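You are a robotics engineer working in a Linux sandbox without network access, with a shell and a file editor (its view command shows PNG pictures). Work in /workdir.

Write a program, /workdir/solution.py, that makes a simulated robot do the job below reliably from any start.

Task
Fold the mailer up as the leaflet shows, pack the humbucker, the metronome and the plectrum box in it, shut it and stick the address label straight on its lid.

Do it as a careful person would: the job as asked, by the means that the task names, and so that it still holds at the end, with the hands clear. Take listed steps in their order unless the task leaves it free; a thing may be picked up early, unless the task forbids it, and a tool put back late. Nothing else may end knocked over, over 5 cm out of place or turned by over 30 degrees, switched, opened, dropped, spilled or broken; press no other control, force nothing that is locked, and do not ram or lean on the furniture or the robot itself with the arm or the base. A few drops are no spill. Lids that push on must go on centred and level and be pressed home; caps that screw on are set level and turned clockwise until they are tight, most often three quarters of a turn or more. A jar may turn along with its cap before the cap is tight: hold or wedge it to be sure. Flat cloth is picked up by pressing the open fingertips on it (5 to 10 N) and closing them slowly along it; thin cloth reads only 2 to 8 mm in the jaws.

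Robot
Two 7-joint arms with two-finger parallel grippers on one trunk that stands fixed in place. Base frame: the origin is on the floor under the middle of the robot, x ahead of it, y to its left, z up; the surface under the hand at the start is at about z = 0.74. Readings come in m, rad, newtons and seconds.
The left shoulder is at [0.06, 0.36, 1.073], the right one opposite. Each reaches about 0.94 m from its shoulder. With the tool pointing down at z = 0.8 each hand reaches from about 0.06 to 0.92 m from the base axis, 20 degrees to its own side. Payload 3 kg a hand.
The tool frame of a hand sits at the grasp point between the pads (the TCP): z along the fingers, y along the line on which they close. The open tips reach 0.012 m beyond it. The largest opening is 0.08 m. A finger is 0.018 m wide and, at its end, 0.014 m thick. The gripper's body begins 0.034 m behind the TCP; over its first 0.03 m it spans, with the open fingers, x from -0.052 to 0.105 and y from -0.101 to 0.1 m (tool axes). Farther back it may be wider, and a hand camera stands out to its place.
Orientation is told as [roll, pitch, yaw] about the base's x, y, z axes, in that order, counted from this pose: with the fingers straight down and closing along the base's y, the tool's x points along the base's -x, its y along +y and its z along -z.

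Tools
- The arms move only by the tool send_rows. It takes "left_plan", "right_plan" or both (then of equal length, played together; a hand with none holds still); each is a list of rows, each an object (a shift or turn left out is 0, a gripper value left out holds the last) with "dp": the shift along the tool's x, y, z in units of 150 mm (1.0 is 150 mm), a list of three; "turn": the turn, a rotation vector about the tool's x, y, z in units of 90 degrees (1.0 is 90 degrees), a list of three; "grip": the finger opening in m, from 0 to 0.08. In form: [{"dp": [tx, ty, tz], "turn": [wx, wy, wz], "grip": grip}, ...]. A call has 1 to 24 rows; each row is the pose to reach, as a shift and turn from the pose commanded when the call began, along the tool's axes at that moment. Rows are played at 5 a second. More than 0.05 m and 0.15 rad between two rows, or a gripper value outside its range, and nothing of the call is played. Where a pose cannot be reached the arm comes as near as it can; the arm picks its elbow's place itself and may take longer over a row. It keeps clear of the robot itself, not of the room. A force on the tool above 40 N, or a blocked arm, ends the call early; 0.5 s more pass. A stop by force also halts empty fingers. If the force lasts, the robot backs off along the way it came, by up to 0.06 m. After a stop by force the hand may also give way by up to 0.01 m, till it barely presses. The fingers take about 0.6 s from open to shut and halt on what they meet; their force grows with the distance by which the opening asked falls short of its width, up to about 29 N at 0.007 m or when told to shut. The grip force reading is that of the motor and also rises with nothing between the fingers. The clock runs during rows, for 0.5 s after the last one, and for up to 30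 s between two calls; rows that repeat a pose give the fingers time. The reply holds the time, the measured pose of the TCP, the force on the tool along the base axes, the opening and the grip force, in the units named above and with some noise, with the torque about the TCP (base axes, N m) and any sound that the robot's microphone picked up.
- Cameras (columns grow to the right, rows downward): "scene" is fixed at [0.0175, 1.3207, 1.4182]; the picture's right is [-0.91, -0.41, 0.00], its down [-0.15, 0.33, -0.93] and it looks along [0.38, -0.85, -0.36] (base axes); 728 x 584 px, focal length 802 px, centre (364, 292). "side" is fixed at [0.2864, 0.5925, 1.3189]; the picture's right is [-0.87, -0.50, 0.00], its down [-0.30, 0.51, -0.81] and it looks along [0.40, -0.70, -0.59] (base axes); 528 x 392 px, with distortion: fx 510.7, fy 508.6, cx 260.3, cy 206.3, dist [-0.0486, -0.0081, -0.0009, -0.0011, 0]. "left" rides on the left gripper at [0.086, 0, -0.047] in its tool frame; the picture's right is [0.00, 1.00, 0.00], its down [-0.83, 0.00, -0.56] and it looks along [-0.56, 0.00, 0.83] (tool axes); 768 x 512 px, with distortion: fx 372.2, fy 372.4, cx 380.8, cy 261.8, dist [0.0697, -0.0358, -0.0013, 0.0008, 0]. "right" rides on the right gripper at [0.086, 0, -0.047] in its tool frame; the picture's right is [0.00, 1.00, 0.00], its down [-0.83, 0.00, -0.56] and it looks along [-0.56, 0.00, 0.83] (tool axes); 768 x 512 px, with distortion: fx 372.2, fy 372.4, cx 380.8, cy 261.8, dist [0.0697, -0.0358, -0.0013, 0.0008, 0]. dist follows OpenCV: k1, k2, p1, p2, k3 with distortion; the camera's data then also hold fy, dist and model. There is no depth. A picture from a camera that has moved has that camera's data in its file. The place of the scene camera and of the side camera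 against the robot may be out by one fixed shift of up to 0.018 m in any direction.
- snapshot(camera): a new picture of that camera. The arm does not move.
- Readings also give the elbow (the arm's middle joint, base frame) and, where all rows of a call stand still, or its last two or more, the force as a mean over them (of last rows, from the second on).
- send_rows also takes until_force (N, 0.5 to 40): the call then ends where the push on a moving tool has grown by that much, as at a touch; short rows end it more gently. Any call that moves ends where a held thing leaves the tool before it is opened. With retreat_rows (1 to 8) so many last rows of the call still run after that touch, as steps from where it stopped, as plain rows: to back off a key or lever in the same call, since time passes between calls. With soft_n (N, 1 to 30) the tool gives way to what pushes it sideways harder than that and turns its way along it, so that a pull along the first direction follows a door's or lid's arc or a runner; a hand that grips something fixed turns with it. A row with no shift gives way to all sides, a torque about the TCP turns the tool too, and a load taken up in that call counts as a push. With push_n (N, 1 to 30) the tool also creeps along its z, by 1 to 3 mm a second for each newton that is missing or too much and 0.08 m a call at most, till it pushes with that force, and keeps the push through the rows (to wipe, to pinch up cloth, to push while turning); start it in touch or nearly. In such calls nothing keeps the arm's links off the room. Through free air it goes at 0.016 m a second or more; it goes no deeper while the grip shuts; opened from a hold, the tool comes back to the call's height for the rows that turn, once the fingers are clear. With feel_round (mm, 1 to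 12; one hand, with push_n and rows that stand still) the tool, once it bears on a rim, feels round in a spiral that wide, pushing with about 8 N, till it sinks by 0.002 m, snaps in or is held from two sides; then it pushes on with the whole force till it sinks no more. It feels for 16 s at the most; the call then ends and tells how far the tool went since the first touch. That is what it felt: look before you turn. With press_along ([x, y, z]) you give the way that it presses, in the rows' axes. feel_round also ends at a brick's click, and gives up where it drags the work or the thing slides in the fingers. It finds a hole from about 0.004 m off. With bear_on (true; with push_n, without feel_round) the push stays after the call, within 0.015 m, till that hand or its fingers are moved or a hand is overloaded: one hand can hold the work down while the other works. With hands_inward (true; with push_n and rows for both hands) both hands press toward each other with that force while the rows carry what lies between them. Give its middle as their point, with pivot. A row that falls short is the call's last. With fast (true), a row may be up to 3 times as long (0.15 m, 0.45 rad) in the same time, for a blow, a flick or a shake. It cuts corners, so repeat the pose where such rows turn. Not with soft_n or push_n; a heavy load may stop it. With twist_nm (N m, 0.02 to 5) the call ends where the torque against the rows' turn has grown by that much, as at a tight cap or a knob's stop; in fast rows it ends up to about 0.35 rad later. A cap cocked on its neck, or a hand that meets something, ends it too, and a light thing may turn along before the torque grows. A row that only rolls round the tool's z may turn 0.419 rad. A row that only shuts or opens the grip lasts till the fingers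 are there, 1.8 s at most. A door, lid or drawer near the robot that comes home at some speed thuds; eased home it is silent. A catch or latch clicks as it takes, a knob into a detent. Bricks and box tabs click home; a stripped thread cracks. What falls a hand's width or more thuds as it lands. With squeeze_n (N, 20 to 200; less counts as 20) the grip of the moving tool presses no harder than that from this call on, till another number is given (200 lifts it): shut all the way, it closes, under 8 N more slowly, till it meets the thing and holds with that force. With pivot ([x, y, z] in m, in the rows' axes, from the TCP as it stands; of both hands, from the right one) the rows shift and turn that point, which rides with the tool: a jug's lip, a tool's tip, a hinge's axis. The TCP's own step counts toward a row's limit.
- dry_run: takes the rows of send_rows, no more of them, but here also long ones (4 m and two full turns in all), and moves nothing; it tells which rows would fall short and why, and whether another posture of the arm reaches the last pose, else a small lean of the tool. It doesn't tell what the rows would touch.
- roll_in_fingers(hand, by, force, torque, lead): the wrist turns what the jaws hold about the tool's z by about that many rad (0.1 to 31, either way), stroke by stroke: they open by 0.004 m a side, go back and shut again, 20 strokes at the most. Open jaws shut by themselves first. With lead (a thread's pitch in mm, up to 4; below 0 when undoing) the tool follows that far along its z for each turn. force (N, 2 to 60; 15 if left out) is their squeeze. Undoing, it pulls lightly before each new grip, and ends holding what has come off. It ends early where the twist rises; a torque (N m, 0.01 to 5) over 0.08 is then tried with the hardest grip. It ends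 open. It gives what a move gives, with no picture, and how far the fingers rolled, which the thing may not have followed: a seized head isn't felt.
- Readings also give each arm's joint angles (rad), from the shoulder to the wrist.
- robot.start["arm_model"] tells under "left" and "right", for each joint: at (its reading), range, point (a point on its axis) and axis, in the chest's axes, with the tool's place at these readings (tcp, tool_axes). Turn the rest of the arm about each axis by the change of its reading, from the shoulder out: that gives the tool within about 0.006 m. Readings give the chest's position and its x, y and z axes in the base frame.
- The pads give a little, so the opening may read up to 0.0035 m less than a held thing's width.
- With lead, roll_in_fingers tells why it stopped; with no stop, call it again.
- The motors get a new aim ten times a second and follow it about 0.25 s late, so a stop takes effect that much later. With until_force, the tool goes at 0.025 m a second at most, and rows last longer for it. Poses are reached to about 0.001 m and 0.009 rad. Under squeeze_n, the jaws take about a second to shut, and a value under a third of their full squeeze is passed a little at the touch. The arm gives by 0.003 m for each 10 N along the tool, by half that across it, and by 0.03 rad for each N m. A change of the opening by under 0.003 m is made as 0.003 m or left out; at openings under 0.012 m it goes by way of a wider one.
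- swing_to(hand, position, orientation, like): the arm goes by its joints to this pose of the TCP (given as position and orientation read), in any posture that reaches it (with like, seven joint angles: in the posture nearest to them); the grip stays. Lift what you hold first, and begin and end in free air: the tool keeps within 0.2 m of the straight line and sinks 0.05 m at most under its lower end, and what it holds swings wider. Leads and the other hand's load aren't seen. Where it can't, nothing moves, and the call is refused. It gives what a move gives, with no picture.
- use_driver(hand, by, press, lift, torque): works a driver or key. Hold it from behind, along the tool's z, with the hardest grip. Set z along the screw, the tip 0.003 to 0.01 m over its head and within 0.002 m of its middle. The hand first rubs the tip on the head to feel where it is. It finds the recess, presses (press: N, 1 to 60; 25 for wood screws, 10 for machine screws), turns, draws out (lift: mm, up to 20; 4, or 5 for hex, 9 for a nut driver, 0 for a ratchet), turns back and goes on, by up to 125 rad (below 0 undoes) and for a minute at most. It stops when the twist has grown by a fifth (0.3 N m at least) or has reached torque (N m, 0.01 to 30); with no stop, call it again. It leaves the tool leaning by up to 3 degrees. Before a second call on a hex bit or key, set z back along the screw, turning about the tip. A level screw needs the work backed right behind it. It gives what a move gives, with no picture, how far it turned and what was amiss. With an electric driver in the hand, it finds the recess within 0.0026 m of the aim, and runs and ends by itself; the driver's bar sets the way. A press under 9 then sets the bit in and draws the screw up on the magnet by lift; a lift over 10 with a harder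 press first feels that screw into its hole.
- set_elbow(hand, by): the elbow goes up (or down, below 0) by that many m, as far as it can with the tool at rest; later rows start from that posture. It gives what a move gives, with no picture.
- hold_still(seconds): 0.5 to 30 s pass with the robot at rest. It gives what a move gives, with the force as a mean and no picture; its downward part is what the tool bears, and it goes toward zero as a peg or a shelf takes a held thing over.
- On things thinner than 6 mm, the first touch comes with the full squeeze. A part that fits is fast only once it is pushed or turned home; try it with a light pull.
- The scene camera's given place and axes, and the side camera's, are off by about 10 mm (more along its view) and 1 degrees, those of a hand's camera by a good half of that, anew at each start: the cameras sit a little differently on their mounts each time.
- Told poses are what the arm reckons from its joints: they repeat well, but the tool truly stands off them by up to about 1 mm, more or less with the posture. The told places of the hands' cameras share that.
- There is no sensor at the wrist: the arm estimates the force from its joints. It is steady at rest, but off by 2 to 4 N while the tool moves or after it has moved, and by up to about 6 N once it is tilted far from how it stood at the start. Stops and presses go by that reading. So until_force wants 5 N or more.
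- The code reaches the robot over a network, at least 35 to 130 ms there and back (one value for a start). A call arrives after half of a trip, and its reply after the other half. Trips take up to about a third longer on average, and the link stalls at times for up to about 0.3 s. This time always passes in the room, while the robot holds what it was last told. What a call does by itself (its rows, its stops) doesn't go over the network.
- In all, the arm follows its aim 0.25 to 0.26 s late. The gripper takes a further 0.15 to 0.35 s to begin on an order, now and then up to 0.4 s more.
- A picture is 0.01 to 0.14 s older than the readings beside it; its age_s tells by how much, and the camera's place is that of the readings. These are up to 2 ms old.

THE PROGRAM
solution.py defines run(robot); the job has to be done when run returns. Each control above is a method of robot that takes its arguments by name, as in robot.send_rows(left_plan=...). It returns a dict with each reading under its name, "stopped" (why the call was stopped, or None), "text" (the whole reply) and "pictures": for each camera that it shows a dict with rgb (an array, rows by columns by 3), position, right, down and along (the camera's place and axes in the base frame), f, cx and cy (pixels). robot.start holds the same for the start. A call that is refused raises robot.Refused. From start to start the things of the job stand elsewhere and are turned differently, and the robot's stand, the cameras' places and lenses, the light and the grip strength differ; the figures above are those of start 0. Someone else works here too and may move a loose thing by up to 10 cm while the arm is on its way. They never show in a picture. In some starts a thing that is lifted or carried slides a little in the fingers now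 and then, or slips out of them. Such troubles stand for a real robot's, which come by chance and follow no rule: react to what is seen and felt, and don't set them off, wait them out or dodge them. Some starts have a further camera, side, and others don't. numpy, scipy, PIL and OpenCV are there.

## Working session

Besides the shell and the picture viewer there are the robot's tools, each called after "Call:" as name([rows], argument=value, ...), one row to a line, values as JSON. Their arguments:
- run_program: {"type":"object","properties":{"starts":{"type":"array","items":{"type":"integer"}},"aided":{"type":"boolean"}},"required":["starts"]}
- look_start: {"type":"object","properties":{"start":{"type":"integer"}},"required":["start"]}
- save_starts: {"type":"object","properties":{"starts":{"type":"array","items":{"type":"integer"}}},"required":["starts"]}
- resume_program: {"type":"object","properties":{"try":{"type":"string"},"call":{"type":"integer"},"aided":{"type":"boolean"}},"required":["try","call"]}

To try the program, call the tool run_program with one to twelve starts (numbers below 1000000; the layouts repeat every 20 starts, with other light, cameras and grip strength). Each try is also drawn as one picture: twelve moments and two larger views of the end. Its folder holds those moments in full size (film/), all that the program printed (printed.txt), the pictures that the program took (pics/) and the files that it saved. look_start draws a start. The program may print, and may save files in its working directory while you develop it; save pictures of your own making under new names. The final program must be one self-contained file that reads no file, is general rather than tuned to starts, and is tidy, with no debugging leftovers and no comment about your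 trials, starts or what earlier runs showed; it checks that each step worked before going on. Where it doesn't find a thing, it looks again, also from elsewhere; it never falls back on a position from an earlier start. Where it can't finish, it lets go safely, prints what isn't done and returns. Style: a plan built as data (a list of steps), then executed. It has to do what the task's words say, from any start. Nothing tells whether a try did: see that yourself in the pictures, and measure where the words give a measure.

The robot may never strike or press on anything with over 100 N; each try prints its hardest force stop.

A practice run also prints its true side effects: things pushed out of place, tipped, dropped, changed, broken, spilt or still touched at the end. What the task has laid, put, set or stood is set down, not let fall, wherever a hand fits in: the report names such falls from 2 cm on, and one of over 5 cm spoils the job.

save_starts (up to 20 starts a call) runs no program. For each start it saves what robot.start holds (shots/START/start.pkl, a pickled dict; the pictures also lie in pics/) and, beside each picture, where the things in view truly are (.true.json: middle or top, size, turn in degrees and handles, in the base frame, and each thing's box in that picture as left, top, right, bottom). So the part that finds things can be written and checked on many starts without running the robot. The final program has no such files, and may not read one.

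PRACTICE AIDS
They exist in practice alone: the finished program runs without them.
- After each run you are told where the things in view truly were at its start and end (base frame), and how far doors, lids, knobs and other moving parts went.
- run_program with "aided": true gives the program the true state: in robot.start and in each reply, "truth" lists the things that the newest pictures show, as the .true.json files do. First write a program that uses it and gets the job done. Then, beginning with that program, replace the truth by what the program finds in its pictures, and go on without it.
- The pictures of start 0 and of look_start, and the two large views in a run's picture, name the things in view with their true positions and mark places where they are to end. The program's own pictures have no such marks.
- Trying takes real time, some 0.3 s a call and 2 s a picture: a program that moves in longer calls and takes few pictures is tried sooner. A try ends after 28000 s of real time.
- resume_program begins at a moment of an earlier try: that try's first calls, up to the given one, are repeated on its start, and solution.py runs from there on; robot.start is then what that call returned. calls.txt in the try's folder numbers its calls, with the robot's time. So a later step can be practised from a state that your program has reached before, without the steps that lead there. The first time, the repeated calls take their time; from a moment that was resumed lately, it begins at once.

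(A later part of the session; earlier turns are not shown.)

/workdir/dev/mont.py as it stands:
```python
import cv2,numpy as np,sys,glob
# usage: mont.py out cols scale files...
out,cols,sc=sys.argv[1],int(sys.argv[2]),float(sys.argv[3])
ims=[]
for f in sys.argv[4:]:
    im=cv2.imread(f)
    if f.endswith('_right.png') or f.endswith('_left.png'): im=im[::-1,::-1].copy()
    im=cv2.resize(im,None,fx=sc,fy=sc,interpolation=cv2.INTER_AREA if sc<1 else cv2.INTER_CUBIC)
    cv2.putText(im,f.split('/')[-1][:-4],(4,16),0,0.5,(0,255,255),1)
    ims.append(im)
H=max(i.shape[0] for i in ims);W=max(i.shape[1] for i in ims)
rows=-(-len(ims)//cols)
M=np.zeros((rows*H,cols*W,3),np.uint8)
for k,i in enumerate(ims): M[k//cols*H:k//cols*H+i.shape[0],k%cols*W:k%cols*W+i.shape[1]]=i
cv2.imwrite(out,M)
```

```bash
cd /workdir; cat src/d_eyes.py
```

```text
# ---------------------------------------------------------------- seeing

MOUNT_SLACK = (8, 8, 12, 1, 1, 1)     # how far a camera's place and turn may be off


def warmth(rgb):
    """The picture's red against blue, red against green, and brightness."""
    red, green, blue = cv2.split(cv2.GaussianBlur(rgb.astype(np.float32), (0, 0), 0.8) + 8)
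    return np.log(red / blue), np.log(red / green), (red + green + blue) / 3


class Camera:
    """What is known of a hand's camera: the table's colour, the gain that makes up for pale card, its mount's error."""

    def __init__(self, picture):
        hue, flush, level = warmth(picture["rgb"])
        table = (level > 45) & (hue < np.quantile(hue[level > 45], 0.25))
        self.hue, self.flush = np.median(hue[table]), np.median(flush[table])
        self.gain = np.clip(0.83 / (np.quantile(hue[level > 45], 0.97) - self.hue), 1, 1.3)
        self.error = np.zeros(len(MOUNT_SLACK))


class View:
    """A picture, with its pixels sorted by colour."""

    def __init__(self, camera, picture, opening):
        self.camera, self.picture = camera, picture
        self.place = vec(*picture["position"]) * 1000
        self.axes = np.array([picture[axis] for axis in ("right", "down", "along")], float).T
        self.rgb = cv2.GaussianBlur(picture["rgb"].astype(np.float32), (0, 0), 0.8)
        hue, flush, level = warmth(picture["rgb"])
        hue, flush = camera.gain * (hue - camera.hue), camera.gain * (flush - camera.flush)
        level = level / np.median(level[(hue < 0.2) & (level > 45)].tolist() or 100)
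        table, red = (hue < 0.2) & (level > 0.36) & (level < 1.55), flush > 0.75
        overexposed = self.rgb[..., 0] > 250
        card = (hue > np.where(overexposed, 0.62, 0.7)) & ~red
        grey = ~(table | card | red)
        green = np.uint8(grey & (level > 0.7) & (flush - 0.55 * hue < -0.05))
        green = cv2.dilate(cv2.erode(green, np.ones((3, 3), np.uint8)), np.ones((17, 17), np.uint8)) > 0
        white = grey & (level > 1.3)
        mailer = card | morph(card, cv2.MORPH_DILATE, 13) & morph(table, cv2.MORPH_DILATE, 13) & ~table & (level < 0.7)
        colours = {"table": table, "card": card, "mailer": mailer, "not mailer": ~mailer, "ground": table | card, "thing": grey | red,
                   "red": red, "green": green, "not green": ~green, "silver": grey & (level > 0.8) & ~green,
                   "dark": grey & (level < 0.9), "white": white, "not white": ~white}
        clear = self.without_fingers(opening)
        self.colours = {name: (mask & clear).astype(np.float32) for name, mask in colours.items()}
        self.colours["seen"] = clear.astype(np.float32)

    def without_fingers(self, opening):
        mask = np.ones(self.rgb.shape[:2], np.uint8)
        lens = vec(86, 0, -47)
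        axes = np.array([(0, 1, 0), (-0.83, 0, -0.56), (-0.56, 0, 0.83)])
        for side in (-1, 1):
            finger = [(x, side * (opening / 2 + y), z) for x in (-11, 12)
                      for y, z in ((-2, 13), (15, 13), (-2, -8), (8, -25), (27, -25))]
            pixels = self.project(self.place + (finger - lens) @ axes.T @ self.axes.T)
            cv2.fillConvexPoly(mask, cv2.convexHull(pixels.astype(np.int32)), 0)
        return mask > 0

    def project(self, points):
        error, picture = self.camera.error, self.picture
        q = (points - self.place - self.axes @ error[:3]) @ (self.axes @ turn(error[3:]))
        depth = np.maximum(q[..., 2], 1)
        x, y = q[..., 0] / depth, q[..., 1] / depth
        k1, k2, p1, p2, k3 = picture.get("dist", (0,) * 5)
        r2 = np.minimum(x * x + y * y, 1.8)
        gain = 1 + r2 * (k1 + r2 * (k2 + r2 * k3))
        x, y = (x * gain + 2 * p1 * x * y + p2 * (r2 + 2 * x * x) * (r2 < 1.8),
                y * gain + 2 * p2 * x * y + p1 * (r2 + 2 * y * y) * (r2 < 1.8))
        pixels = np.stack([picture["f"] * x + picture["cx"], picture.get("fy", picture["f"]) * y + picture["cy"]], -1)
        return np.clip(pixels, -9000, 9000)

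    def read(self, colour, points):
        """How much of that colour each of the points shows."""
        return sample(self.colours[colour], self.project(points))

    def cover(self, solids):
        """How much more card than background the solids cover."""
        mask = np.zeros(self.rgb.shape[:2], np.uint8)
        for solid in solids:
            cv2.fillConvexPoly(mask, cv2.convexHull(np.int32(self.project(solid))), 1)
        card, table, seen = (cv2.mean(self.colours[name], mask)[0] for name in ("card", "table", "seen"))
        return cv2.countNonZero(mask) * (1.5 * card - 0.5 * table - 0.5 * seen)

    def outline(self, solids):
        """Points on the solids' silhouette, each as two corners, a share between them and a normal."""
        corners = self.project(np.vstack(solids)).astype(np.float32)
        ahead = (np.vstack(solids) - self.place) @ self.axes[:, 2] > 40
        covered, rows, first = np.zeros(self.rgb.shape[:2], np.uint8), [], 0
        for solid in solids:
            own = np.arange(first, first + len(solid))
            first += len(solid)
            if not ahead[own].all():
                continue
            hull = own[cv2.convexHull(corners[own], returnPoints=False)[:, 0]]
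            cv2.fillConvexPoly(covered, np.int32(corners[hull] * 16), 1, shift=4)
            for a, b in zip(hull, np.roll(hull, -1)):
                dx, dy = corners[b] - corners[a]
                length = math.hypot(dx, dy)
                count = min(int(length / 5), 60)
                rows += [(a, b, (i + 0.5) / count, dy / length, -dx / length) for i in range(count)]
        rows = np.array(rows).reshape(-1, 5)
        pixels = self.project(along(np.vstack(solids), rows))
        free = sample(covered, pixels[:, None] + rows[:, None, 3:] * [[2], [4]]).max(1, initial=0) == 0
        return rows[free & (sample(self.colours["seen"], pixels) > 0.5)]

    def edges(self, solids, inside, outside, reach):
        """The silhouette's points that have an edge between the two colours near, and those edges."""
        rows = self.outline(solids)
        start = self.project(along(np.vstack(solids), rows))
        offsets = np.arange(-reach - 3, reach + 4)
        line = start[:, None] + rows[:, None, 3:] * offsets[:, None]
        gate = sample(self.colours[inside], line)[:, :-6] * sample(self.colours[outside], line)[:, 6:] > 0.5
        shade = sample(self.rgb, line)
        slope = np.abs(shade[:, 2:] - shade[:, :-2]).sum(-1)
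        best = (gate * slope[:, 2:-2] * (1 - 0.5 * np.abs(offsets[3:-3]) / reach)).argmax(1)
        near = best[:, None] + np.arange(1, 4)
        weights = np.take_along_axis(slope, near, 1) ** 2 + 1e-6
        shift = (offsets[1:-1][near] * weights).sum(1) / weights.sum(1)
        found = gate.any(1)
        return rows[found], (start + rows[:, 3:] * shift[:, None])[found]


def sample(image, pixels):
    if not pixels.size:
        return np.zeros(pixels.shape[:-1] + image.shape[2:])
    grid = pixels.reshape(len(pixels), -1, 2).astype(np.float32)
    return cv2.remap(image, grid, None, cv2.INTER_LINEAR).reshape(pixels.shape[:-1] + image.shape[2:])


def along(corners, rows):
    a, b = corners[rows[:, 0].astype(int)], corners[rows[:, 1].astype(int)]
    return a + (b - a) * rows[:, 2:3]


def scores(views, probes, places):
    """For each place (x, y, yaw) of a thing, how well the probes show their colours.

    A probe is a colour and the points, in the thing's own frame, that should have it.
    """
    score = np.ones(len(places))
    for yaw in np.unique(places[:, 2]):
        chosen = places[:, 2] == yaw
        for colour, points in probes:
            points = placed(points, 0, 0, yaw) + places[chosen, None] * (1, 1, 0)
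            pixels = [view.project(points) for view in views]
            hits, seen = (sum(sample(view.colours[name], p) for view, p in zip(views, pixels))
                          for name in (colour, "seen"))
            score[chosen] *= ((hits + 0.003) / (seen + 0.01)).mean(1)
    return score


def grid(centre, reach, step):
    axes = [c + s * np.arange(-int(r / s), int(r / s) + 1) for c, r, s in zip(centre, reach, step)]
    return np.stack(np.meshgrid(*axes), -1).reshape(-1, 3).astype(float)


def locate(views, probes, centre, reach, step):
    """The best place within reach of centre, and its score: search coarsely, then round the best few."""
    places, step = grid(centre, reach, step), vec(*step)
    for count in (20, 3):
        best = places[np.argsort(-scores(views, probes, places))[:count]]
        step = step / 2.5
        places = np.vstack([grid(place, step * 1.5, step) for place in best])
    score = scores(views, probes, places)
    return places[score.argmax()], score.max()


def fit(views, shape, guess, slack, inside, outside="table", reaches=(9, 6, 4, 3, 3)):
    """Adjust the values that shape turns into solids until their silhouette lies on the pictures' edges.

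    Gives the values and the share of the silhouette that lies on an edge.
    """
    values = guess = vec(*guess)
    for reach in reaches:
        solids = shape(values)
        matches = [view.edges(solids, inside, outside, reach) for view in views]

        def gaps(values):
            corners = np.vstack(shape(values))
            return np.concatenate([((view.project(along(corners, rows)) - edges) * rows[:, 3:]).sum(1)
                                   for view, (rows, edges) in zip(views, matches)])

        def misfit(values):
            gap = gaps(values)
            return np.append(0.3 * gap / (1 + (3 * gap / reach) ** 2) ** 0.375, (values - guess) / slack)

        values = least_squares(misfit, values, x_scale=slack, max_nfev=12).x
    solids = shape(values)
    return values, np.sum(np.abs(gaps(values)) < 2) / max(sum(len(view.outline(solids)) for view in views), 1)


def find_mailer(views, centre, reach, angles):
    solids = folded(angles)
    faces = np.vstack([solid.mean(0) + 0.7 * (solid[::3] - solid.mean(0)) for solid in solids])
    probes = [("card", fringe(solids, -10) if not angles else faces), ("not mailer", fringe(solids, 10))]
    return locate(views, probes, centre, reach, (18, 18, 9))[0]


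def find_angles(views, place, angles, names):
    """The crease angles, with those named chosen anew from their whole range."""
    angles, tried = dict(angles), np.arange(0, 101, 4.0)
    for name in names:
        cover = [sum(view.cover(mailer_at(place, {**angles, name: a})) for view in views) for a in tried]
        angles[name] = tried[np.argmax(cover - 4 * np.abs(tried - angles.get(name, 0)))]
    return angles


def fit_mailer(views, place, angles, names):
    """The mailer's place and the named crease angles near those given, and how well they fit."""
    values, share = fit(views, lambda values: mailer_at(values[:3], {**angles, **dict(zip(names, values[3:]))}),
                        (*place, *map(angles.get, names)), (8, 8, 3) + (4,) * len(names), "mailer", "not mailer",
                        (16, 10, 6, 4, 3))
    return values[:3], {**angles, **dict(zip(names, values[3:]))}, share


def calibrate(views, cameras, place):
    """Find how the cameras are off from their pictures of the flat blank. Gives its place and the fit."""
    def shape(values):
        for camera, error in zip(cameras, values[3:].reshape(2, -1)):
            camera.error = error
        return mailer_at(values[:3], {})

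    values, share = fit(views, shape, (*place, *np.zeros(12)), (20, 20, 10) + MOUNT_SLACK * 2, "card", "table",
                        (24, 16, 10, 6, 4, 3))
    return values[:3], share


def shows_in_box(views, name, centre, reach, by_colour=False):
    """Whether something of the item's size, and its colour if asked, lies within reach of centre."""
    item = ITEMS[name]
    probes = [("thing", fringe([block(*item.shown)], -8, 19, 16)), (item.colour, block(*item.mark, 19, 19)[:4] * (0.7, 0.7, 1))]
    return locate(views, probes[:1 + by_colour], centre, reach, (5, 5, 15))[1] > 0.5


def find_item(views, name, centre, reach):
    """The item's place if it shows within reach of centre, else None."""
    item = ITEMS[name]
    solid = block(*item.shown)
    probes = [("thing", fringe([solid], -4, 16, 16)), ("ground", fringe([solid], 14, 10, 16)),
              (item.colour, block(*item.mark, 17, 17)[:4])]
    if item.colour != "green":
        probes.append(("not green", fringe([solid], -12, 17, 12)))
    place, score = locate(views, probes, (*centre, 0), (*reach, 89), (10, 10, 20))
    place, share = max((fit(views, lambda place: [placed(solid, *place)], place + (0, 0, yaw), (15, 15, 25),
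                            "thing", "ground") for yaw in (0, 90)), key=lambda result: result[1])
    return place if score > 0.5 and share > 0.55 else None


def find_label(views, centre, reach, z, behind=()):
    """The place of the label lying at height z if it shows within reach of centre, else None."""
    solid = block(*LABEL, z - 0.2, z)
    probes = [("white", fringe([solid], -4, z, 16)), ("not white", fringe([solid], 10, z, 16)), *behind]
    place, score = locate(views, probes, centre, reach, (10, 10, 15))
    place, share = fit(views, lambda place: [placed(solid, *place)], place, (15, 15, 25), "white", "not white")
    return place if score > 0.45 and share > 0.55 else None


def find_edge(views):
    """How far ahead the table begins. Only cameras above the table see its edge without its side."""
    x, y = np.meshgrid(np.arange(150, 560, 0.5), np.arange(-420, 420, 10.0))
    points = np.stack([x, y, np.full_like(x, TABLE_Z)], -1)
    starts = []
    for view in views:
        table, other = view.read("table", points) > 0.5, view.read("seen", points) - view.read("ground", points) > 0.5
        for on, off in zip(table, other):
            i = np.argmax(np.convolve(on, np.ones(30))[29:] == 30)
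            if i > 20 and off[i - 20:i - 4].all() and x[0, i] < view.place[0] - 20:
                starts.append(x[0, i])
    if len(starts) < 10:
        raise Trouble("the table's edge is not in sight")
    starts = vec(*starts)
    near = np.abs(starts[:, None] - starts) < 4
    return np.median(starts[near[near.sum(1).argmax()]])
```

```bash
cd /workdir; cat src/e_job.py src/f_bench.py
```

```text
# ---------------------------------------------------------------- the state of the job

class Room:
    """A map of how far each spot of the bench is from anything in the way."""

    CELL = 4
    SPOTS = np.insert(np.mgrid[100:1000:CELL, -700:700:CELL], 2, TABLE_Z, 0).transpose(1, 2, 0).astype(float)

    def __init__(self, blocked):
        self.blocked = blocked
        outside, inside = (cv2.distanceTransform(np.uint8(mask), cv2.DIST_L2, 5) for mask in (~blocked, blocked))
        self.distance = np.minimum(outside - inside, 250) * self.CELL

    @classmethod
    def cells(cls, points):
        return (points - cls.SPOTS[0, 0])[..., 1::-1] / cls.CELL

    @classmethod
    def under(cls, solids):
        mask = np.zeros(cls.SPOTS.shape[:2], np.uint8)
        for solid in solids:
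            cv2.fillConvexPoly(mask, cv2.convexHull(np.int32(cls.cells(solid) + 0.5)), 1)
        return mask > 0

    def with_(self, solids):
        return Room(self.blocked | self.under(solids))

    def crowding(self, points, places, margin):
        """For each place of a shape, how deep its points come into the margin round what is in the way."""
        x, y, yaw = vec(*places).T[..., None]
        spots = (points[:, 0] + 1j * points[:, 1]) * np.exp(1j * np.radians(yaw)) + x + 1j * y
        spots = np.dstack([spots.real, spots.imag, 0 * spots.real])
        return np.maximum(margin - sample(self.distance, self.cells(spots)), 0).max(1)


class Job:
    """The robot and what it knows of the bench."""

    def __init__(self, robot):
        self.arms = Arms(robot)
        self.cameras = {}
        self.place, self.angles = None, {}      # of the mailer
        self.items, self.label = {}, None       # where they were last seen
        self.edge, self.sites = None, {}
        self.room = self.bulky = None           # all that is in the way, and the bulky part of it
        self.locked = set()                     # the creases that tabs hold
        self.packed, self.pushed_back, self.labelled = set(), False, False

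    def box(self, side=1):
        return Frame(*self.place, side)

    def view(self, hand):
        picture = self.arms.call("snapshot", camera=hand)["pictures"][hand]
        if hand not in self.cameras:
            self.cameras[hand] = Camera(picture)
        return View(self.cameras[hand], picture, self.arms.opening(hand))

    def views_from(self, poses):
        for hand, pose in poses.items():
            self.arms.travel(hand, pose)
        self.arms.wait(0.5)
        return [self.view(hand) for hand in poses]

    def match(self, views, changed):
        """The mailer's best fit to the views: as expected, with other angles at the creases changed, or moved."""
        loose = [name for name in self.angles if name in SPRINGY or name in changed]
        fits = [fit_mailer(views, self.place, self.angles, loose)]
        if fits[0][2] < 0.86:
            for place in (fits[0][0], find_mailer(views, self.place, (126, 126, 45), self.angles)):
                fits.append(fit_mailer(views, place, find_angles(views, place, self.angles, changed), loose))
        return max(fits, key=lambda fit: fit[2])

    def look(self, *changed):
        """Find the mailer from both ends."""
        views, changed = [], [name for name in changed if name not in self.locked]
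        self.angles = {**dict.fromkeys(changed, 0), **self.angles}
        for ahead, height, enough in ((0, 230, 0.8), (-70, 300, 0.77), (60, 340, 0.68)):
            ends = [Frame(*self.place[:2], -90, side) for side in (-1, 1)]
            views += self.views_from({end.hand: station(end, ahead, height) for end in ends})
            place, angles, share = self.match(views, changed)
            if share > enough:
                moved = np.hypot(*(place - self.place)[:2]) > 60
                self.place, self.angles = place, angles
                return self.look(*changed) if moved else None
        raise Trouble("the mailer does not look as it should")

    def glance(self, hand):
        """Check on the mailer and its lid from where that hand waits. Tells whether it has stayed in place."""
        place, angles, share = self.match([self.view(hand)], ["lid"])
        stayed = np.linalg.norm((place - self.place) * (1, 1, 2)) < 12
        if share > 0.5:
            self.angles["lid"] = angles["lid"]
            self.place = self.place if stayed else place
        return share > 0.5 and stayed

    def back_off(self):
        """Let go gently and take both hands up and away, as far as each will go."""
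        arms = self.arms
        for hand in HANDS:
            with suppress(Trouble):
                arms.sync(hand)
                pose = arms.aim[hand]
                back = pose._replace(p=pose.p - 60 * pose.R[:, 2])
                arms.go(hand, raised(pose, 3)._replace(grip=arms.opening(hand) + 45))
                arms.go(hand, raised(back, 10), raised(back, max(1000 - back.p[2], 10)), step=15)
        for side in (-1, 1, -1):
            with suppress(Trouble):
                arms.swing(robot_frame(side).hand, robot_frame(side).at((240, 480, 290), -90, grip=80))


def station(end, ahead=0, height=230):
    """Where a hand waits and looks, beside its end of the mailer."""
    pose = end.at((200, ahead, height), 0, grip=80)
    pose.p[0] = max(pose.p[0], 450)
    return pose


# ---------------------------------------------------------------- making room and laying out the blank

# Views of the bench: fingertips, bearing of the camera, lean and its bearing, in the robot's frame.
SURVEY = [((200, 430, 330), -90, 18, 90), ((230, 560, 300), -160, 0, 0), ((170, 450, 190), -50, 0, 0),
          ((170, 520, 260), 0, 0, 0), ((190, 560, 290), 70, 0, 0)]
SECOND_SURVEY = [((330, 560, 330), -90, 10, 90), ((130, 600, 300), -60, 0, 0),
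                 ((300, 450, 290), 0, 20, 180), ((260, 640, 290), 40, 0, 0)]
OVERHANG = 75                   # the floor's middle lies this far in from the edge while the lid is levered up
SKIM = 1.8                      # height of fingertips that catch the flat blank's edge and stay off the table
GRIP_Z, CARRY_Z = 5, 36         # height of the fingertips as they take an item, and as they carry it
MIDDLE = vec(0, 36, 0)          # the blank turns about this point
BLANK = fringe(folded({}), 1, count=90)

# For each stage: where the mailer best stands, and the oblongs round it that it and the hands sweep
# at the height of the items and at the height of the bulky things.
Site = namedtuple("Site", "x y low high")
END_LOW = [(-352, 105, -62, 10), (-292, 105, 10, 55), (-300, -100, 55, 110), (-312, -115, 110, 146), (-186, -125, 146, 183)]
END_HIGH = [(-365, 212, -110, 60), (-230, 200, -165, -110), (-312, -100, 60, 148), (-240, -125, 148, 225)]
SITES = {
    "front": Site(None, 40, [(-212, 212, -105, 105), (-130, 205, 105, 270)], [(-316, 212, -105, 105), (-130, 233, 105, 280)]),
    "left": Site(510, 10, END_LOW + [(105, 212, -62, 62)], END_HIGH),
    "right": Site(510, 120, *([(-u1, -u0, v0, v1) for u0, u1, v0, v1 in areas] for areas in (END_LOW, END_HIGH))),
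    "packing": Site(510, 60, [(-105, 105, -55, 55)], [(-260, 260, -110, 130), (-230, 230, 130, 185)]),
}


def patches(areas):
    return [prism(oblong(*area), 0, 0) for area in areas]


def carpet(length, width):
    """Points all over an oblong."""
    return np.insert(np.mgrid[-0.5:0.5:7j, -0.5:0.5:7j].reshape(2, -1).T * (length, width), 2, 0, 1)


def item_at(name, place, margin=0):
    return placed(block(ITEMS[name].length + 2 * margin, ITEMS[name].width + 2 * margin, 0, 0), *place)


def neighbours(job, name):
    return [item_at(other, place) for other, place in job.items.items() if other != name]


def survey(job):
    """Look round, set the cameras right by the blank, and find everything."""
    views = []
    for poses in (SURVEY, SECOND_SURVEY):
        for pose in poses:
            views += job.views_from({robot_frame(side).hand: robot_frame(side).at(*pose, grip=80) for side in (-1, 1)})
        place = find_mailer(views[:2] + views[-4:-2], (520, -30, 0), (240, 250, 180), {})
        job.place, share = calibrate(views, [job.cameras[hand] for hand in HANDS], place)
        job.items = {name: find_item(views[::2], name, (560, 200), (320, 260)) for name in ITEMS}
        job.label = find_feeder(views[1::2], (520, -360, -90), (260, 200, 90))
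        if share > 0.5 and job.label is not None and all(place is not None for place in job.items.values()):
            break
    else:
        raise Trouble("not everything of the job is in sight")
    job.edge = find_edge(views)
    map_bench(job, views)


def map_bench(job, views):
    """Note what is in the way, and choose the sites."""
    clear, seen = (sum(view.read(colour, Room.SPOTS) for view in views) for colour in ("table", "seen"))
    loose = Room.under(mailer_at(job.place, {}) + [item_at(name, place, 16) for name, place in job.items.items()])
    free = morph(loose, cv2.MORPH_DILATE, 5)
    free |= (clear > 0.55 * seen + 0.1) | (Room.SPOTS[..., 0] < job.edge + 12)
    taken = ~free | Room.under([placed(FEEDER, *job.label)])
    job.room = Room(morph(taken, cv2.MORPH_CLOSE, 15))
    job.bulky = Room(morph(morph(taken, cv2.MORPH_CLOSE, 3), cv2.MORPH_OPEN, 9))
    for name, site in SITES.items():
        best = vec(site.x or job.edge + OVERHANG, site.y, -90)
        places = grid(best, (55 if site.x else 0, 70, 0), (5, 5, 1))
        places = places[places[:, 0] > job.edge + 68]
        low, high = (fringe(patches(areas), 1, count=140) for areas in (site.low, site.high))
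        cost = 2 * job.room.crowding(low, places, 5) + 6 * job.bulky.crowding(high, places, 10)
        job.sites[name] = places[np.argmin(cost + np.linalg.norm(places - best, axis=1))]


def find_feeder(views, centre, reach):
    """The place of the label that the feeder holds out."""
    return find_label(views, centre, reach, FEEDER_TOP, [("dark", vec((-30, 50, 75), (0, 70, 75), (30, 50, 75)))])


def routes(job, goal):
    """Ways of the blank to goal, the least crowded first: it is shifted, turned and shifted again."""
    start, end = (vec(*placed(MIDDLE, *place)[:2], place[2]) for place in (job.place, goal))
    angle = wrap(end[2] - start[2])
    ways = []
    for angle in [angle] + [angle - math.copysign(360, angle)] * int(abs(angle) > 130):
        for via in [start, end, *grid((max(job.edge + 180, 480), 0, 0), (60, 100, 0), (20, 20, 1))]:
            stops = vec(start, (*via[:2], start[2]), (*via[:2], start[2] + angle), (*end[:2], start[2] + angle))
            lengths = np.linalg.norm(np.diff(stops, axis=0) * (1, 1, 3), axis=1)
            way = np.vstack([np.linspace(a, b, math.ceil(length / 14) + 1)[1:] for a, b, length in zip(stops, stops[1:], lengths)])
            way = vec(*[(*placed(-MIDDLE, *place)[:2], place[2]) for place in way])
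            cramped = max(430 - via[0], job.edge + 130 - via[0], 0) * abs(angle) / 4
            ways.append((np.sum(job.room.crowding(BLANK, way, 25) ** 2) + lengths.sum() + cramped, way))
    return [way for _, way in sorted(ways, key=lambda way: way[0])]


def cage(place, corner, headings, z, gap):
    """Poses with the fingertips, all but shut, in two opposite corners between an ear and a side wall.

    The signs in corner tell which of them the right hand takes.
    """
    poses = {}
    for side, hand in zip((-1, 1), HANDS):
        c, s = np.abs(unit(side * headings[hand] - 90 - place[2]))
        tip = side * vec(*corner) * (142.2 + 16.5 * c + 9 * s + gap, 52.8 + 9 * c + 16.5 * s + gap)
        x, y, _ = Frame(*place).point(*tip, 0)
        poses[hand] = robot_frame(side).at((-side * y, x, z), headings[hand] - 90, grip=5)
    return poses


def cage_reach(job, way, corner, heading, margin):
    """For each hand, how many places of the way it can follow with that heading."""
    poses = [cage(place, corner, dict.fromkeys(HANDS, heading), 0, 6) for place in way]
    left, right = (vec(*[pose[hand].p[:2] for pose in poses]) for hand in HANDS)
    counts = {}
    for side, hand, tips in zip((-1, 1), HANDS, (left, right)):
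        x, y = (tips * (1, side) - SHOULDER[:2]).T
        fits = (left - right)[:, 1] > 50
        inset = tips[:, 0] - job.edge       # a tip that has left the table must not run into its edge
        fits &= (np.minimum.accumulate(inset) > -6) | (inset < -19) | (np.diff(inset, prepend=inset[0]) <= 0)
        fits &= (np.hypot(x, y) > 295) & (x > 170) & (np.degrees(np.arctan2(y, x)) - heading < 106)
        fits &= job.bulky.crowding(HAND, np.insert(tips, 2, 180 + side * heading, 1), margin) == 0
        counts[hand] = np.append(fits, False).argmin()
    return counts


def next_leg(job, goal):
    """The hold that takes the blank farthest on its way, and that part of the way."""
    ways, legs = routes(job, goal)[:10], []
    for margin, way in itertools.product((4, -2, -8), ways):
        way = [job.place, *way]
        for corner in ((1, -1), (1, 1), (-1, 1), (-1, -1)):
            reach = {heading: cage_reach(job, way, corner, heading, margin) for heading in (0, 90, -90, 45, -45)}
            count = min(max(counts[hand] for counts in reach.values()) for hand in HANDS)
            headings = {hand: next(heading for heading in reach if reach[heading][hand] >= count) for hand in HANDS}
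            legs.append((corner, headings, way[:count]))
        if any(len(leg[2]) >= min(4, len(way)) for leg in legs):
            break
    return max(legs, key=lambda leg: len(leg[2]))


def lay_out_blank(job):
    """Move the flat blank between two fingertips until it lies square at the table's edge."""
    arms = job.arms

    def move(*stages, **options):
        poses = [cage(place, corner, headings, z, gap) for place, z, gap in stages]
        arms.both({hand: [pose[hand] for pose in poses] for hand in HANDS}, **options)

    job.look()
    goal = job.sites["front"]
    for _ in range(10):
        if blank_is_laid_out(job):
            return
        corner, headings, way = next_leg(job, goal)
        if len(way) < 2:
            raise Trouble("there is no room for the hands at the blank")
        move((way[0], 90, 6), (way[0], 10, 6), (way[0], 3.5, 6), step=45)
        move((way[0], SKIM, 6), step=0.8)
        with suppress(Trouble):         # however the leg ends, the next one starts from there
            move(*[(place, SKIM, 0.8) for place in way], step=14, until_force=16)
        job.place = reached = min(way, key=lambda place: sum(
            np.linalg.norm(pose.p - arms.aim[hand].p) for hand, pose in cage(place, corner, headings, SKIM, 0.8).items()))
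        move(*[(reached, SKIM, 6)] * 3, (reached, 12, 6), (reached, 120, 6))
        job.look()
        if np.allclose(reached[:2], goal[:2]):
            lag = reached - job.place
            goal = job.sites["front"] + np.clip((*lag[:2], wrap(lag[2])), -4, 4)


def blank_is_laid_out(job):
    x, y, yaw = job.place - job.sites["front"]
    return abs(x) < 3.5 and abs(y) < 8 and abs(wrap(yaw)) < 2.2


def over(place, z, shift=0, grip=None):
    """The left hand over an item, to close across it, with the fingertips at z.

    Close to the shoulder the hand can only point down when it is low, so higher up it keeps farther out.
    """
    pose = Frame(*place).at((0, 0, z), 180, x=-shift, grip=grip)
    out = pose.p[:2] - SHOULDER[:2] * (1, -1)
    pose.p[:2] += out * max(np.interp(z, (CARRY_Z, 80), (0, 300)) / np.linalg.norm(out) - 1, 0)
    return pose


def in_reach(places):
    """Which of these places the left hand can stand over."""
    return (np.linalg.norm(places[:, :2] * (1, -1) - SHOULDER[:2], axis=1) > 320) & (np.abs(places[:, 2] + 30) < 110)


def open_box(place):
    """What the left hand's body has to keep clear of while it handles the items."""
    return [placed(solid, *place) for solid in patches([(-135, 135, 35, 100), (-100, 100, -55, 55)])]


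def present_room(job):
    return job.bulky.with_(open_box(job.place)) if job.locked else job.bulky


def box_is_too_near(job, place):
    """Whether the open box is in the way of the hand over an item, or its lid in the way of the wrist."""
    wrist = place[:2] + 88 * unit(bearing(SHOULDER[:2] * (1, -1) - place[:2]))
    u, v, _ = job.box().local((*wrist, 0))
    return (math.hypot(max(abs(u) - 82, 0), v - 35) < 110
            or Room(Room.under(open_box(job.place))).crowding(HAND, [place + (0, 0, 180)], 0)[0] > 4)


def grasps(place):
    """The item's place, named with each turn that the wrist can take it in."""
    x, y, yaw = place
    return vec(*[(x, y, angle) for angle in (yaw % 180 - 180, yaw % 180) if -150 < angle < 82] or [(x, y, yaw % 180)])


def grasp(room, place):
    places = grasps(place)
    return places[np.argmin(room.crowding(HAND, places + (0, 0, 180), 15) + np.abs(places[:, 2] + 30) / 50)]


def sight(job, name):
    """Find an item from straight above. Where it is no longer there, look round for it."""
    room, left = present_room(job), robot_frame(-1)
    for _ in range(3):
        place = grasp(room, job.items[name])
        x, y, _ = place
        stances = [over(place, 170, grip=80), left.at((max(y, 150), min(x, 700), 300), -40, grip=80),
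                   left.at((220, 520, 330), -90, grip=80), left.at((300, 520, 300), 20, grip=80)]
        for stance, reach in zip(stances, (130, 130, 320, 320)):
            found = find_item(job.views_from({"left": stance}), name, (x, y), (reach, reach))
            if found is not None:
                break
        else:
            break
        job.items[name] = grasp(room, found)
        if stance is stances[0] and np.hypot(*(found - place)[:2]) < 40:
            return
    if found is None:
        raise Trouble(f"the {name} is not in sight")


def draw_clear(job, name):
    """Take an item the other way round and slide it to where the hand fits across it."""
    arms, item, place, room = job.arms, ITEMS[name], job.items[name], present_room(job)
    turned, shifts = grasp(room, place + (0, 0, 90)), grid((0, 0, 0), (90, 90, 0), (10, 10, 1))
    others = job.room.with_(neighbours(job, name) + mailer_at(job.place, job.angles))
    cost = sum(room.crowding(HAND, stand + shifts + (0, 0, 180), 12) for stand in (place, turned))
    cost += others.crowding(carpet(item.length, item.width + 52), place + shifts, 10)
    cost += 50 * ~in_reach((place + shifts) * (1, 1, 0))
    shift = shifts[np.argmin(10 * cost + np.linalg.norm(shifts, axis=1))]
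    arms.travel("left", over(turned, 170, grip=item.length + 20))
    arms.go("left", over(turned, 80), over(turned, CARRY_Z), step=45)
    if not arms.go("left", over(turned, 11), step=3, until_force=8):
        arms.grip("left", 0)
        arms.go("left", over(turned, 14), over(turned + shift, 14), over(turned + shift, 11.5), step=10)
        arms.grip("left", arms.opening("left") + 14)
        job.items[name] = place + shift


def pick(job, name, shift):
    """Close the fingers on an item, shift from its middle towards the camera.

    Where there is little room for the hand straight above, it stands aside and the fingers sweep the item under it.
    """
    arms, width, blocked = job.arms, ITEMS[name].width, False
    asides = np.linspace(-1, 1, 13) * min(12, (72 - width) / 2)
    for attempt in range(6):
        rise(arms)
        sight(job, name)
        if job.locked and (np.abs(job.box().local(job.items[name])[:2]) < (100, 55)).all():
            raise Trouble(f"the {name} lies on or in the box")
        if job.locked and job.place[1] > job.sites["packing"][1] - 60 and box_is_too_near(job, job.items[name]):
            job.arms.travel("left", station(job.box(-1)))
            move_box(job, job.sites["packing"] - (0, 130, 0))
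            continue
        stands = job.items[name] + np.outer(asides, (*unit(job.items[name][2] + 90), 0))
        crowding = present_room(job).crowding(HAND, stands + (0, 0, 180), 6)
        crowding += Room(Room.under(neighbours(job, name))).crowding(carpet(18, width + 52), [job.items[name]], 8)
        best = np.argmin(crowding + np.abs(asides) / 4)
        if blocked or crowding[best] > 4 and attempt < 2:
            draw_clear(job, name)
            blocked = False
            continue
        place = stands[best]
        arms.go("left", over(place, 80, shift, width + 18 + 2 * abs(asides[best])), over(place, CARRY_Z, shift), step=45)
        blocked = arms.go("left", over(place, GRIP_Z, shift), step=3, until_force=8)
        if not blocked:
            arms.grip("left", 0)
            if holds(job, name):
                job.items[name] = place
                return
            arms.grip("left", max(arms.opening("left"), width) + 14)
    raise Trouble(f"the {name} could not be picked up")


def holds(job, name):
    return abs(job.arms.opening("left") - ITEMS[name].width + 1) < 5


def hand_place(arms):
    pose = arms.aim["left"]
    return vec(*pose.p[:2], math.degrees(split(pose.R, "left")[3]))


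def rise(arms):
    """Take the left hand up from the items."""
    z = arms.aim["left"].p[2] - TIP - TABLE_Z
    if z < 160:
        arms.go("left", *[over(hand_place(arms), height) for height in (CARRY_Z, 80, 170) if height > z], step=45)


def low_way(job, name, goal):
    """The item's way to the goal that keeps it and the hand clearest: the cheapest path through a grid of places."""
    start, step, mailer = job.items[name], vec(20, 20, 15), mailer_at(job.place, job.angles)
    places = np.vstack([start, goal, grid((start + goal) / 2, np.abs(start - goal) / 2 + (140, 140, 90), step)])
    walls, lid = ([solid for solid in mailer if solid[:, 2].max() > TABLE_Z + z] for z in (20, 70))
    hands = places + (0, 0, 180)
    cost = (job.bulky.crowding(HAND, hands, 10) / 2 + Room(Room.under(lid)).crowding(HAND, hands, 30) ** 2
            + job.bulky.with_(walls).crowding(carpet(70, 90), places, 15) ** 2
            + Room(Room.under(neighbours(job, name))).crowding(carpet(*ITEMS[name][:2]), places, 10)
            + np.maximum(job.edge + 40 - places[:, 0], 0) + 200 * ~in_reach(places))
    a, b = cKDTree(places / step).query_pairs(1.8, output_type="ndarray").T
    lengths = (np.linalg.norm(places[a] - places[b], axis=1) + 1) * (1 + (cost[a] + cost[b]) / 20)
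    towards_goal = dijkstra(csr_matrix((lengths, (a, b)), (len(places),) * 2), False, 1, True)[1]
    way = [0]
    while way[-1] != 1:
        way.append(towards_goal[way[-1]])
    return places[way]


def carry(job, name, shift, goal):
    """Pick an item up and carry it low to the goal. Tells whether it is still in the fingers."""
    pick(job, name, shift)
    way = low_way(job, name, goal)
    for leg in [way[:1], *np.array_split(way[1:], math.ceil(len(way) / 8))]:
        job.arms.go("left", *[over(place, CARRY_Z, shift) for place in leg])
        if not holds(job, name):
            job.items[name] = leg[len(leg) // 2]
            return False
    job.items[name] = goal
    return True


def put_down(job, name):
    """Lower what the left hand still holds onto the table, and let go."""
    arms = job.arms
    if arms.opening("left") > 10:
        arms.go("left", over(hand_place(arms), GRIP_Z - 0.5), step=3, until_force=8)
    arms.grip("left", max(arms.opening("left"), ITEMS[name].width) + 14)
    rise(arms)


def hindrance(job, name, places):
    """How far an item at each of these places would be in the way, or hard to get at later."""
    item, sites = ITEMS[name], job.sites
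    needed = [placed(solid, *sites[site]) for site in SITES for solid in patches(SITES[site].low)]
    needed += [solid for stop in routes(job, sites["front"])[0][::2] for solid in mailer_at(stop, {})]
    needed.append(np.vstack([placed(block(424, 110, 0, 0), *sites[site]) for site in ("front", "left")]))
    return (Room(Room.under(needed)).crowding(carpet(item.length, item.width), places, 12)
            + job.bulky.with_(open_box(sites["packing"])).crowding(HAND, places + (0, 0, 180), 8))


def parking(job, name):
    """The best place for an item to wait."""
    item, place = ITEMS[name], job.items[name]
    places = grid((570, 290, -30), (260, 130, 95), (10, 10, 22.5))
    places = places[(places[:, 0] > job.edge + 60) & in_reach(places)]
    room = job.room.with_(neighbours(job, name) + mailer_at(job.place, {}))
    cost = hindrance(job, name, places) + room.crowding(carpet(item.length, item.width), places, 10)
    cost += room.crowding(carpet(20, item.width + 52), places, 8)
    fingers = [placed(block(20, ITEMS[other].width + 52, 0, 0), *job.items[other]) for other in ITEMS if other != name]
    cost += Room(Room.under(fingers)).crowding(carpet(item.length, item.width), places, 10)
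    return places[np.argmin(40 * cost + np.linalg.norm((places - place)[:, :2], axis=1) + np.maximum(places[:, 0] - 740, 0) * 2)]


def in_the_way(job, name):
    return hindrance(job, name, grasps(job.items[name])).min()


def room_is_made(job):
    return all(in_the_way(job, name) < 16 for name in ITEMS)


def make_room(job):
    """Move the items that lie where the blank or the hands will go."""
    for name in sorted(ITEMS, key=lambda name: -job.items[name][0]):
        for _ in range(6):
            if in_the_way(job, name) <= 6:
                break
            arrived = carry(job, name, 0, parking(job, name))
            put_down(job, name)
            sight(job, name)
            if arrived:
                break
```

```bash
cd /workdir; ls runs/093_start266 runs/093_start266/pics | tail -60; tail -40 runs/093_start266/calls.txt | cut -c1-200; cat src/i_label.py; cat src/c_model.py | head -60
```

```text
408_right.json
408_right.png
414_left.json
414_left.png
420_left.json
420_left.png
425_left.json
425_left.png
430_left.json
430_left.png
435_left.json
435_left.png
457_left.json
457_left.png
458_right.json
458_right.png
462_left.json
462_left.png
463_right.json
463_right.png
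468_left.json
468_left.png
475_left.json
475_left.png
480_left.json
480_left.png
485_left.json
485_left.png
488_left.json
488_left.png
493_left.json
493_left.png
498_left.json
498_left.png
503_left.json
503_left.png
525_left.json
525_left.png
526_right.json
526_right.png
530_left.json
530_left.png
531_right.json
531_right.png
536_left.json
536_left.png
541_left.json
541_left.png
546_left.json
546_left.png
551_left.json
551_left.png
556_left.json
556_left.png
578_left.json
578_left.png
579_right.json
579_right.png
584_left.json
584_left.png
508 794.5 s send_rows
509 796.4 s send_rows
510 797.2 s send_rows
511 799.0 s send_rows
512 802.5 s swing_to
513 803.6 s hold_still
514 804.3 s send_rows
515 806.9 s swing_to
516 808.0 s hold_still
517 808.8 s send_rows
518 809.6 s swing_to
519 810.6 s hold_still
520 811.4 s send_rows
521 814.4 s swing_to
522 815.5 s hold_still
523 816.2 s send_rows
524 818.9 s swing_to
525 820.0 s hold_still
526 820.8 s send_rows
527 821.8 s hold_still
528 821.9 s snapshot
529 822.0 s snapshot
530 826.4 s swing_to
531 827.5 s hold_still
532 828.2 s send_rows
533 829.3 s hold_still
534 829.4 s snapshot
535 830.2 s send_rows
536 832.0 s send_rows
537 832.8 s send_rows
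538 834.5 s send_rows
539 836.3 s swing_to
540 837.3 s hold_still
541 838.1 s send_rows
542 840.8 s swing_to
543 841.9 s hold_still
544 842.6 s send_rows
545 843.6 s swing_to
546 844.6 s hold_still
547 845.4 s send_rows
# ---------------------------------------------------------------- the label

GRIPPED = -31                   # where along the label's free edge the fingers take it
STICK_AT = (17, -2)             # where the label is laid on the lid


def on_label(label, bend, angle, grip=0, gap=0, back=0, pitch=None):
    """The lower pad under the label's free part, which rises at that angle from its bend (v, z).

    The hand also leans in sideways, which keeps the wrist away from the shoulder.
    """
    edge = (GRIPPED, *(bend + 20 * unit(180 - angle) - (gap, 0)))
    pose = label.at(edge, 0, 90 - (pitch or angle), -90, y=grip / 2, back=back - 14.5, grip=grip)
    return swivel(pose, label.point(*edge), pose.R[:, 1], 30)


def beside_feeder(feeder, height, grip):
    pose = on_label(feeder, (0, height), 90, grip)
    return pose._replace(p=vec(max(pose.p[0], 500), pose.p[1] + 60, pose.p[2]))


def sight_label(job):
    """Tells whether the feeder holds the label out."""
    job.arms.swing("right", beside_feeder(Frame(*job.label), 170, 80), "lean in")
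    for height, reach in ((170, 130), (270, 200)):
        job.arms.go("right", beside_feeder(Frame(*job.label), height, 80))
        job.arms.wait(0.5)
        place = find_feeder([job.view("right")], job.label, (reach, reach, 45))
        if place is not None:
            job.label = place
            return True
    return False


def peel_label(job):
    """Bend the label's free part up with one pad, pinch it, and roll the label off the feeder."""
    arms, feeder = job.arms, Frame(*job.label)

    def bent(angle, grip=80, gap=0, back=0):    # any steeper than 69, and the open upper finger would meet the feeder
        return on_label(feeder, (-10.7, FEEDER_TOP - 0.5), angle, grip, gap, back, max(angle, 69))

    arms.go("right", beside_feeder(feeder, 130, 80), bent(-20, 80, 5, 35), bent(-20, 80, 5))
    arms.go("right", *map(bent, np.linspace(0, 69, 10)), step=4)
    arms.go("right", *[bent(np.interp(grip, (20, 50), (90, 69)), grip) for grip in (*range(74, 13, -5), 14, 14)])
    with suppress(Trouble):     # the closing pads may ride up the label for a moment; they hold it all the same
        arms.go("right", *[bent(90, 0)] * 5)
    rolled = [swivel(bent(90, 0), feeder.point(-13, 0, FEEDER_TOP), feeder.axes[:, 1], angle) for angle in range(2, 22, 2)]
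    arms.go("right", *rolled, raised(rolled[-1], 8), step=2.5)
    arms.go("right", on_label(feeder, (15, FEEDER_TOP + 50), 90), step=5)
    arms.go("right", beside_feeder(feeder, 170, 0))


def label_in_hand(job, spot):
    """The place of the label whose far part the right hand holds flat on the lid, or None."""
    job.arms.wait(0.5)
    solid = prism(oblong(-40, 40, -10, 30), TOP, TOP + 0.5)
    place, share = fit([job.view("right")], lambda place: [placed(solid, *place)], (spot.x, spot.y, spot.yaw),
                       (10, 10, 15), "white", "not white", (45, 24, 12, 6, 4))
    return place if share > 0.3 else None


def lay_label(job, spot):
    """Lay the label's far part on the lid and, still pinching it, tack it on with the rear fingertip.

    That finger then holds it down farther back while the front one is drawn off its glue.
    """
    arms = job.arms

    def laying(slope, pitch, grip, up):
        return raised(on_label(spot, (30, TOP + 1) + 40 * unit(180 - slope), pitch, grip), up)

    def tack(grip):
        arms.go("right", laying(0, 106, grip, 5), step=3)
        if not arms.go("right", laying(0, 106, grip, -14), step=2, until_force=10):
            raise Trouble("the lid is not under the label")
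        arms.go("right", *[raised(arms.aim["right"], -2)] * 2)

    arms.go("right", laying(45, 90, 0, 90))
    arms.go("right", laying(45, 45, 0, 25), *[laying(slope, 90 - slope, 0, 2) for slope in range(45, -1, -5)], step=6)
    if label_in_hand(job, spot) is None:
        raise Trouble("the label is not in the fingers")
    for _ in range(3):
        tack(0)
        arms.go("right", *[laying(0, 90, grip, 1.5) for grip in (0, 0, 14, 20, 20)], step=3)
        place = label_in_hand(job, spot)
        if place is None or abs(place[2] - spot.yaw) < 3.5:
            break
        arms.go("right", *[laying(0, 90, 0, 3)] * 5)      # the pads turn a label that has not stuck straight again
    tack(20)
    held = arms.aim["right"]
    arms.go("right", *[Pose(held.p + held.R[:, 1] * (grip - 20) / 2, held.R, grip) for grip in range(20, 64, 4)])
    arms.go("right", raised(arms.aim["right"], 20), step=4)
    arms.go("right", raised(arms.aim["right"], 110))


def find_label_on_lid(job):
    views = job.views_from({"right": in_box(job.box(), 17, 20, 210, 80)})
    return find_label(views, job.place, (60, 30, 45), TOP)


def press_label(job):
    """Dab the whole label down with the shut fingertips, and see that it lies straight."""
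    arms, place = job.arms, find_label_on_lid(job)
    if place is None:
        raise Trouble("the label is not on the lid")
    label = Frame(*place)
    arms.go("right", in_box(label, 0, 20, TOP + 60, 0))
    for v in (20, 0, -20):
        for u in (0, -26, 26):
            arms.go("right", in_box(label, u, v, TOP + 12), in_box(label, u, v, TOP + 2))
            arms.go("right", in_box(label, u, v, TOP - 5), step=2, until_force=9)
            arms.go("right", in_box(label, u, v, TOP + 12))
    place = find_label_on_lid(job)
    job.labelled = place is not None and abs(wrap(place[2] - job.place[2], 180)) < 5
    arms.go("right", station(job.box()))


def stick_label(job):
    """A label that is no longer on the feeder may cling to a finger: then it is pinched again."""
    if sight_label(job):
        peel_label(job)
    else:
        job.arms.grip("right", 0)
    job.glance("left")
    box = job.box()
    job.arms.travel("left", job.box(-1).at((380, 0, 280), 0, grip=80))
    lay_label(job, Frame(*box.point(*STICK_AT, 0)[:2], box.yaw))
    job.arms.travel("right", station(box))


# ---------------------------------------------------------------- the things of the job

CARD = 2.8                      # thickness of the card
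HINGE = CARD / 2                # height of the creases in the flat blank
TOP = 55.6                      # height of the folded box
# For each item: its size (the fingers close across its width), the colour that tells it, how far that colour
# spreads round its middle, and the block that shows against the table (the humbucker's sides mirror the table).
Item = namedtuple("Item", "length width colour mark shown")
ITEMS = {
    "humbucker": Item(84, 38, "silver", (36, 8), (68.5, 37, 17, 18)),
    "metronome": Item(40, 64, "green", (8, 8), (39, 62.5, 0, 16)),
    "plectrum box": Item(38, 50, "red", (30, 42), (38, 50, 0, 17)),
}
LABEL = (80, 60)
FEEDER_TOP = 76.0


def oblong(u0, u1, v0, v1):
    return [(u0, v0), (u1, v0), (u1, v1), (u0, v1)]


def prism(outline, z0, z1):
    return np.array([(u, v, z) for z in (z0, z1) for u, v in outline], float)


def mailer_panels():
    """For each panel of the blank: its parent, a point on its crease, the crease's axis, its corners."""
    tuck = [(82, 204.1)] + [tuple((60, 228.3) + 22 * unit(a)) for a in range(0, 91, 15)]
    ear = [(95, 55), (138, 55), (142.2, 59), (142.2, 86.9), (117.5, 101.3), (95, 102.6)]
    wing = [(87, 106), (97, 110), (107, 116.5), (117.5, 128), (124.5, 139), (130, 150), (130, 182.2), (87, 197.5)]
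    panels = {
        "floor": (None, (0, 51.5), (-1, 0), oblong(-98.3, 98.3, -51.5, 51.5)),
        "front wall": ("floor", (0, -51.5), (-1, 0), oblong(-95, 95, -104.5, -51.5)),
        "back wall": ("floor", (0, 51.5), (1, 0), oblong(-95, 95, 51.5, 104.4)),
        "lid": ("back wall", (0, 104.4), (1, 0), oblong(-87, 87, 104.4, 204.1)),
        "tuck flap": ("lid", (0, 204.1), (1, 0), tuck + [(-u, v) for u, v in tuck]),
    }
    for side, hand in zip((-1, 1), HANDS):
        for name, parent, crease, outline in (
                ("front ear", "front wall", 95, [(u, -v) for u, v in ear]),
                ("back ear", "back wall", 95, ear),
                ("lid wing", "lid", 87, wing),
                ("outer wall", "floor", 98.3, oblong(98.3, 151.1, -52.8, 52.8)),
                ("wall top", hand + " outer wall", 151.1, oblong(151.1, 158, -48.7, 48.7)),
                ("inner wall", hand + " wall top", 158, [(158, -48.7), (209, -45.4), (209, 45.4), (158, 48.7)])):
            panels[f"{hand} {name}"] = (parent, (side * crease, 0), (0, -side), [(side * u, v) for u, v in outline])
    return {name: (parent, vec(*point, HINGE), vec(*axis, 0), prism(outline, 0, CARD))
            for name, (parent, point, axis, outline) in panels.items()}


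PANELS = mailer_panels()
SPRINGY = ("floor", "front wall", "back wall", "lid", "tuck flap", "left lid wing", "right lid wing")


def folded(angles):
    """The mailer's panels as solids in its own frame, with its creases at these angles."""
    moves, solids = {None: (np.eye(3), np.zeros(3))}, []
    for name, (parent, point, axis, corners) in PANELS.items():
        R, shift = moves[parent]
        Q = turn(axis, angles.get(name, 0))
```

```bash
cd /workdir; P=runs/093_start266/pics; ls $P | grep png | tr '\n' ' '; python dev/mont.py /tmp/m1.png 3 0.62 $P/408_right.png $P/414_left.png $P/420_left.png $P/425_left.png $P/430_left.png $P/435_left.png $P/468_left.png $P/475_left.png $P/480_left.png; ls runs/093_start260/pics | grep png | tr '\n' ' '
```

```text
000_left.png 000_right.png 000_scene.png 000_side.png 004_left.png 005_right.png 015_left.png 016_right.png 026_left.png 027_right.png 037_left.png 038_right.png 047_left.png 048_right.png 054_left.png 067_left.png 073_left.png 079_left.png 086_left.png 087_right.png 104_left.png 105_right.png 120_left.png 121_right.png 137_left.png 138_right.png 160_left.png 161_right.png 165_left.png 166_right.png 192_left.png 193_right.png 214_left.png 215_right.png 296_left.png 297_right.png 355_left.png 356_right.png 360_left.png 361_right.png 370_left.png 375_left.png 380_left.png 385_left.png 407_left.png 408_right.png 414_left.png 420_left.png 425_left.png 430_left.png 435_left.png 457_left.png 458_right.png 462_left.png 463_right.png 468_left.png 475_left.png 480_left.png 485_left.png 488_left.png 493_left.png 498_left.png 503_left.png 525_left.png 526_right.png 530_left.png 531_right.png 536_left.png 541_left.png 546_left.png 551_left.png 556_left.png 578_left.png 579_right.png 584_left.png 000_left.png 000_right.png 000_scene.png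 000_side.png 004_left.png 005_right.png 015_left.png 016_right.png 026_left.png 027_right.png 037_left.png 038_right.png 047_left.png 048_right.png 054_left.png 068_left.png 074_left.png 090_left.png 094_left.png 107_left.png 113_left.png 126_left.png 133_left.png 134_right.png 150_left.png 151_right.png 160_left.png 161_right.png 173_left.png 174_right.png 196_left.png 197_right.png 221_left.png 222_right.png 247_left.png 248_right.png 326_left.png 327_right.png 387_left.png 388_right.png 392_left.png 393_right.png 401_left.png 409_right.png 421_left.png 422_right.png 427_left.png 434_left.png 440_right.png 452_left.png 453_right.png 458_left.png 459_right.png 464_left.png 476_left.png 477_right.png 481_left.png 482_right.png 491_left.png 498_right.png 511_left.png 512_right.png 516_left.png 517_right.png 522_left.png 552_left.png 553_right.png 557_left.png 558_right.png 589_left.png 590_right.png 594_left.png 595_right.png 621_left.png 622_right.png 626_left.png 627_right.png 652_left.png 653_right.png 692_left.png 693_right.png 699_right.png 707_left.png 713_right.png 733_left.png 734_right.png 739_right.png 745_right.png 753_left.png 760_right.png 779_left.png 780_right.png 785_right.png 791_right.png 800_left.png 806_right.png 825_left.png 826_right.png 831_right.png 837_right.png 846_left.png 852_right.png 858_right.png 871_left.png 872_right.png 877_right.png 880_right.png 912_right.png 
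```

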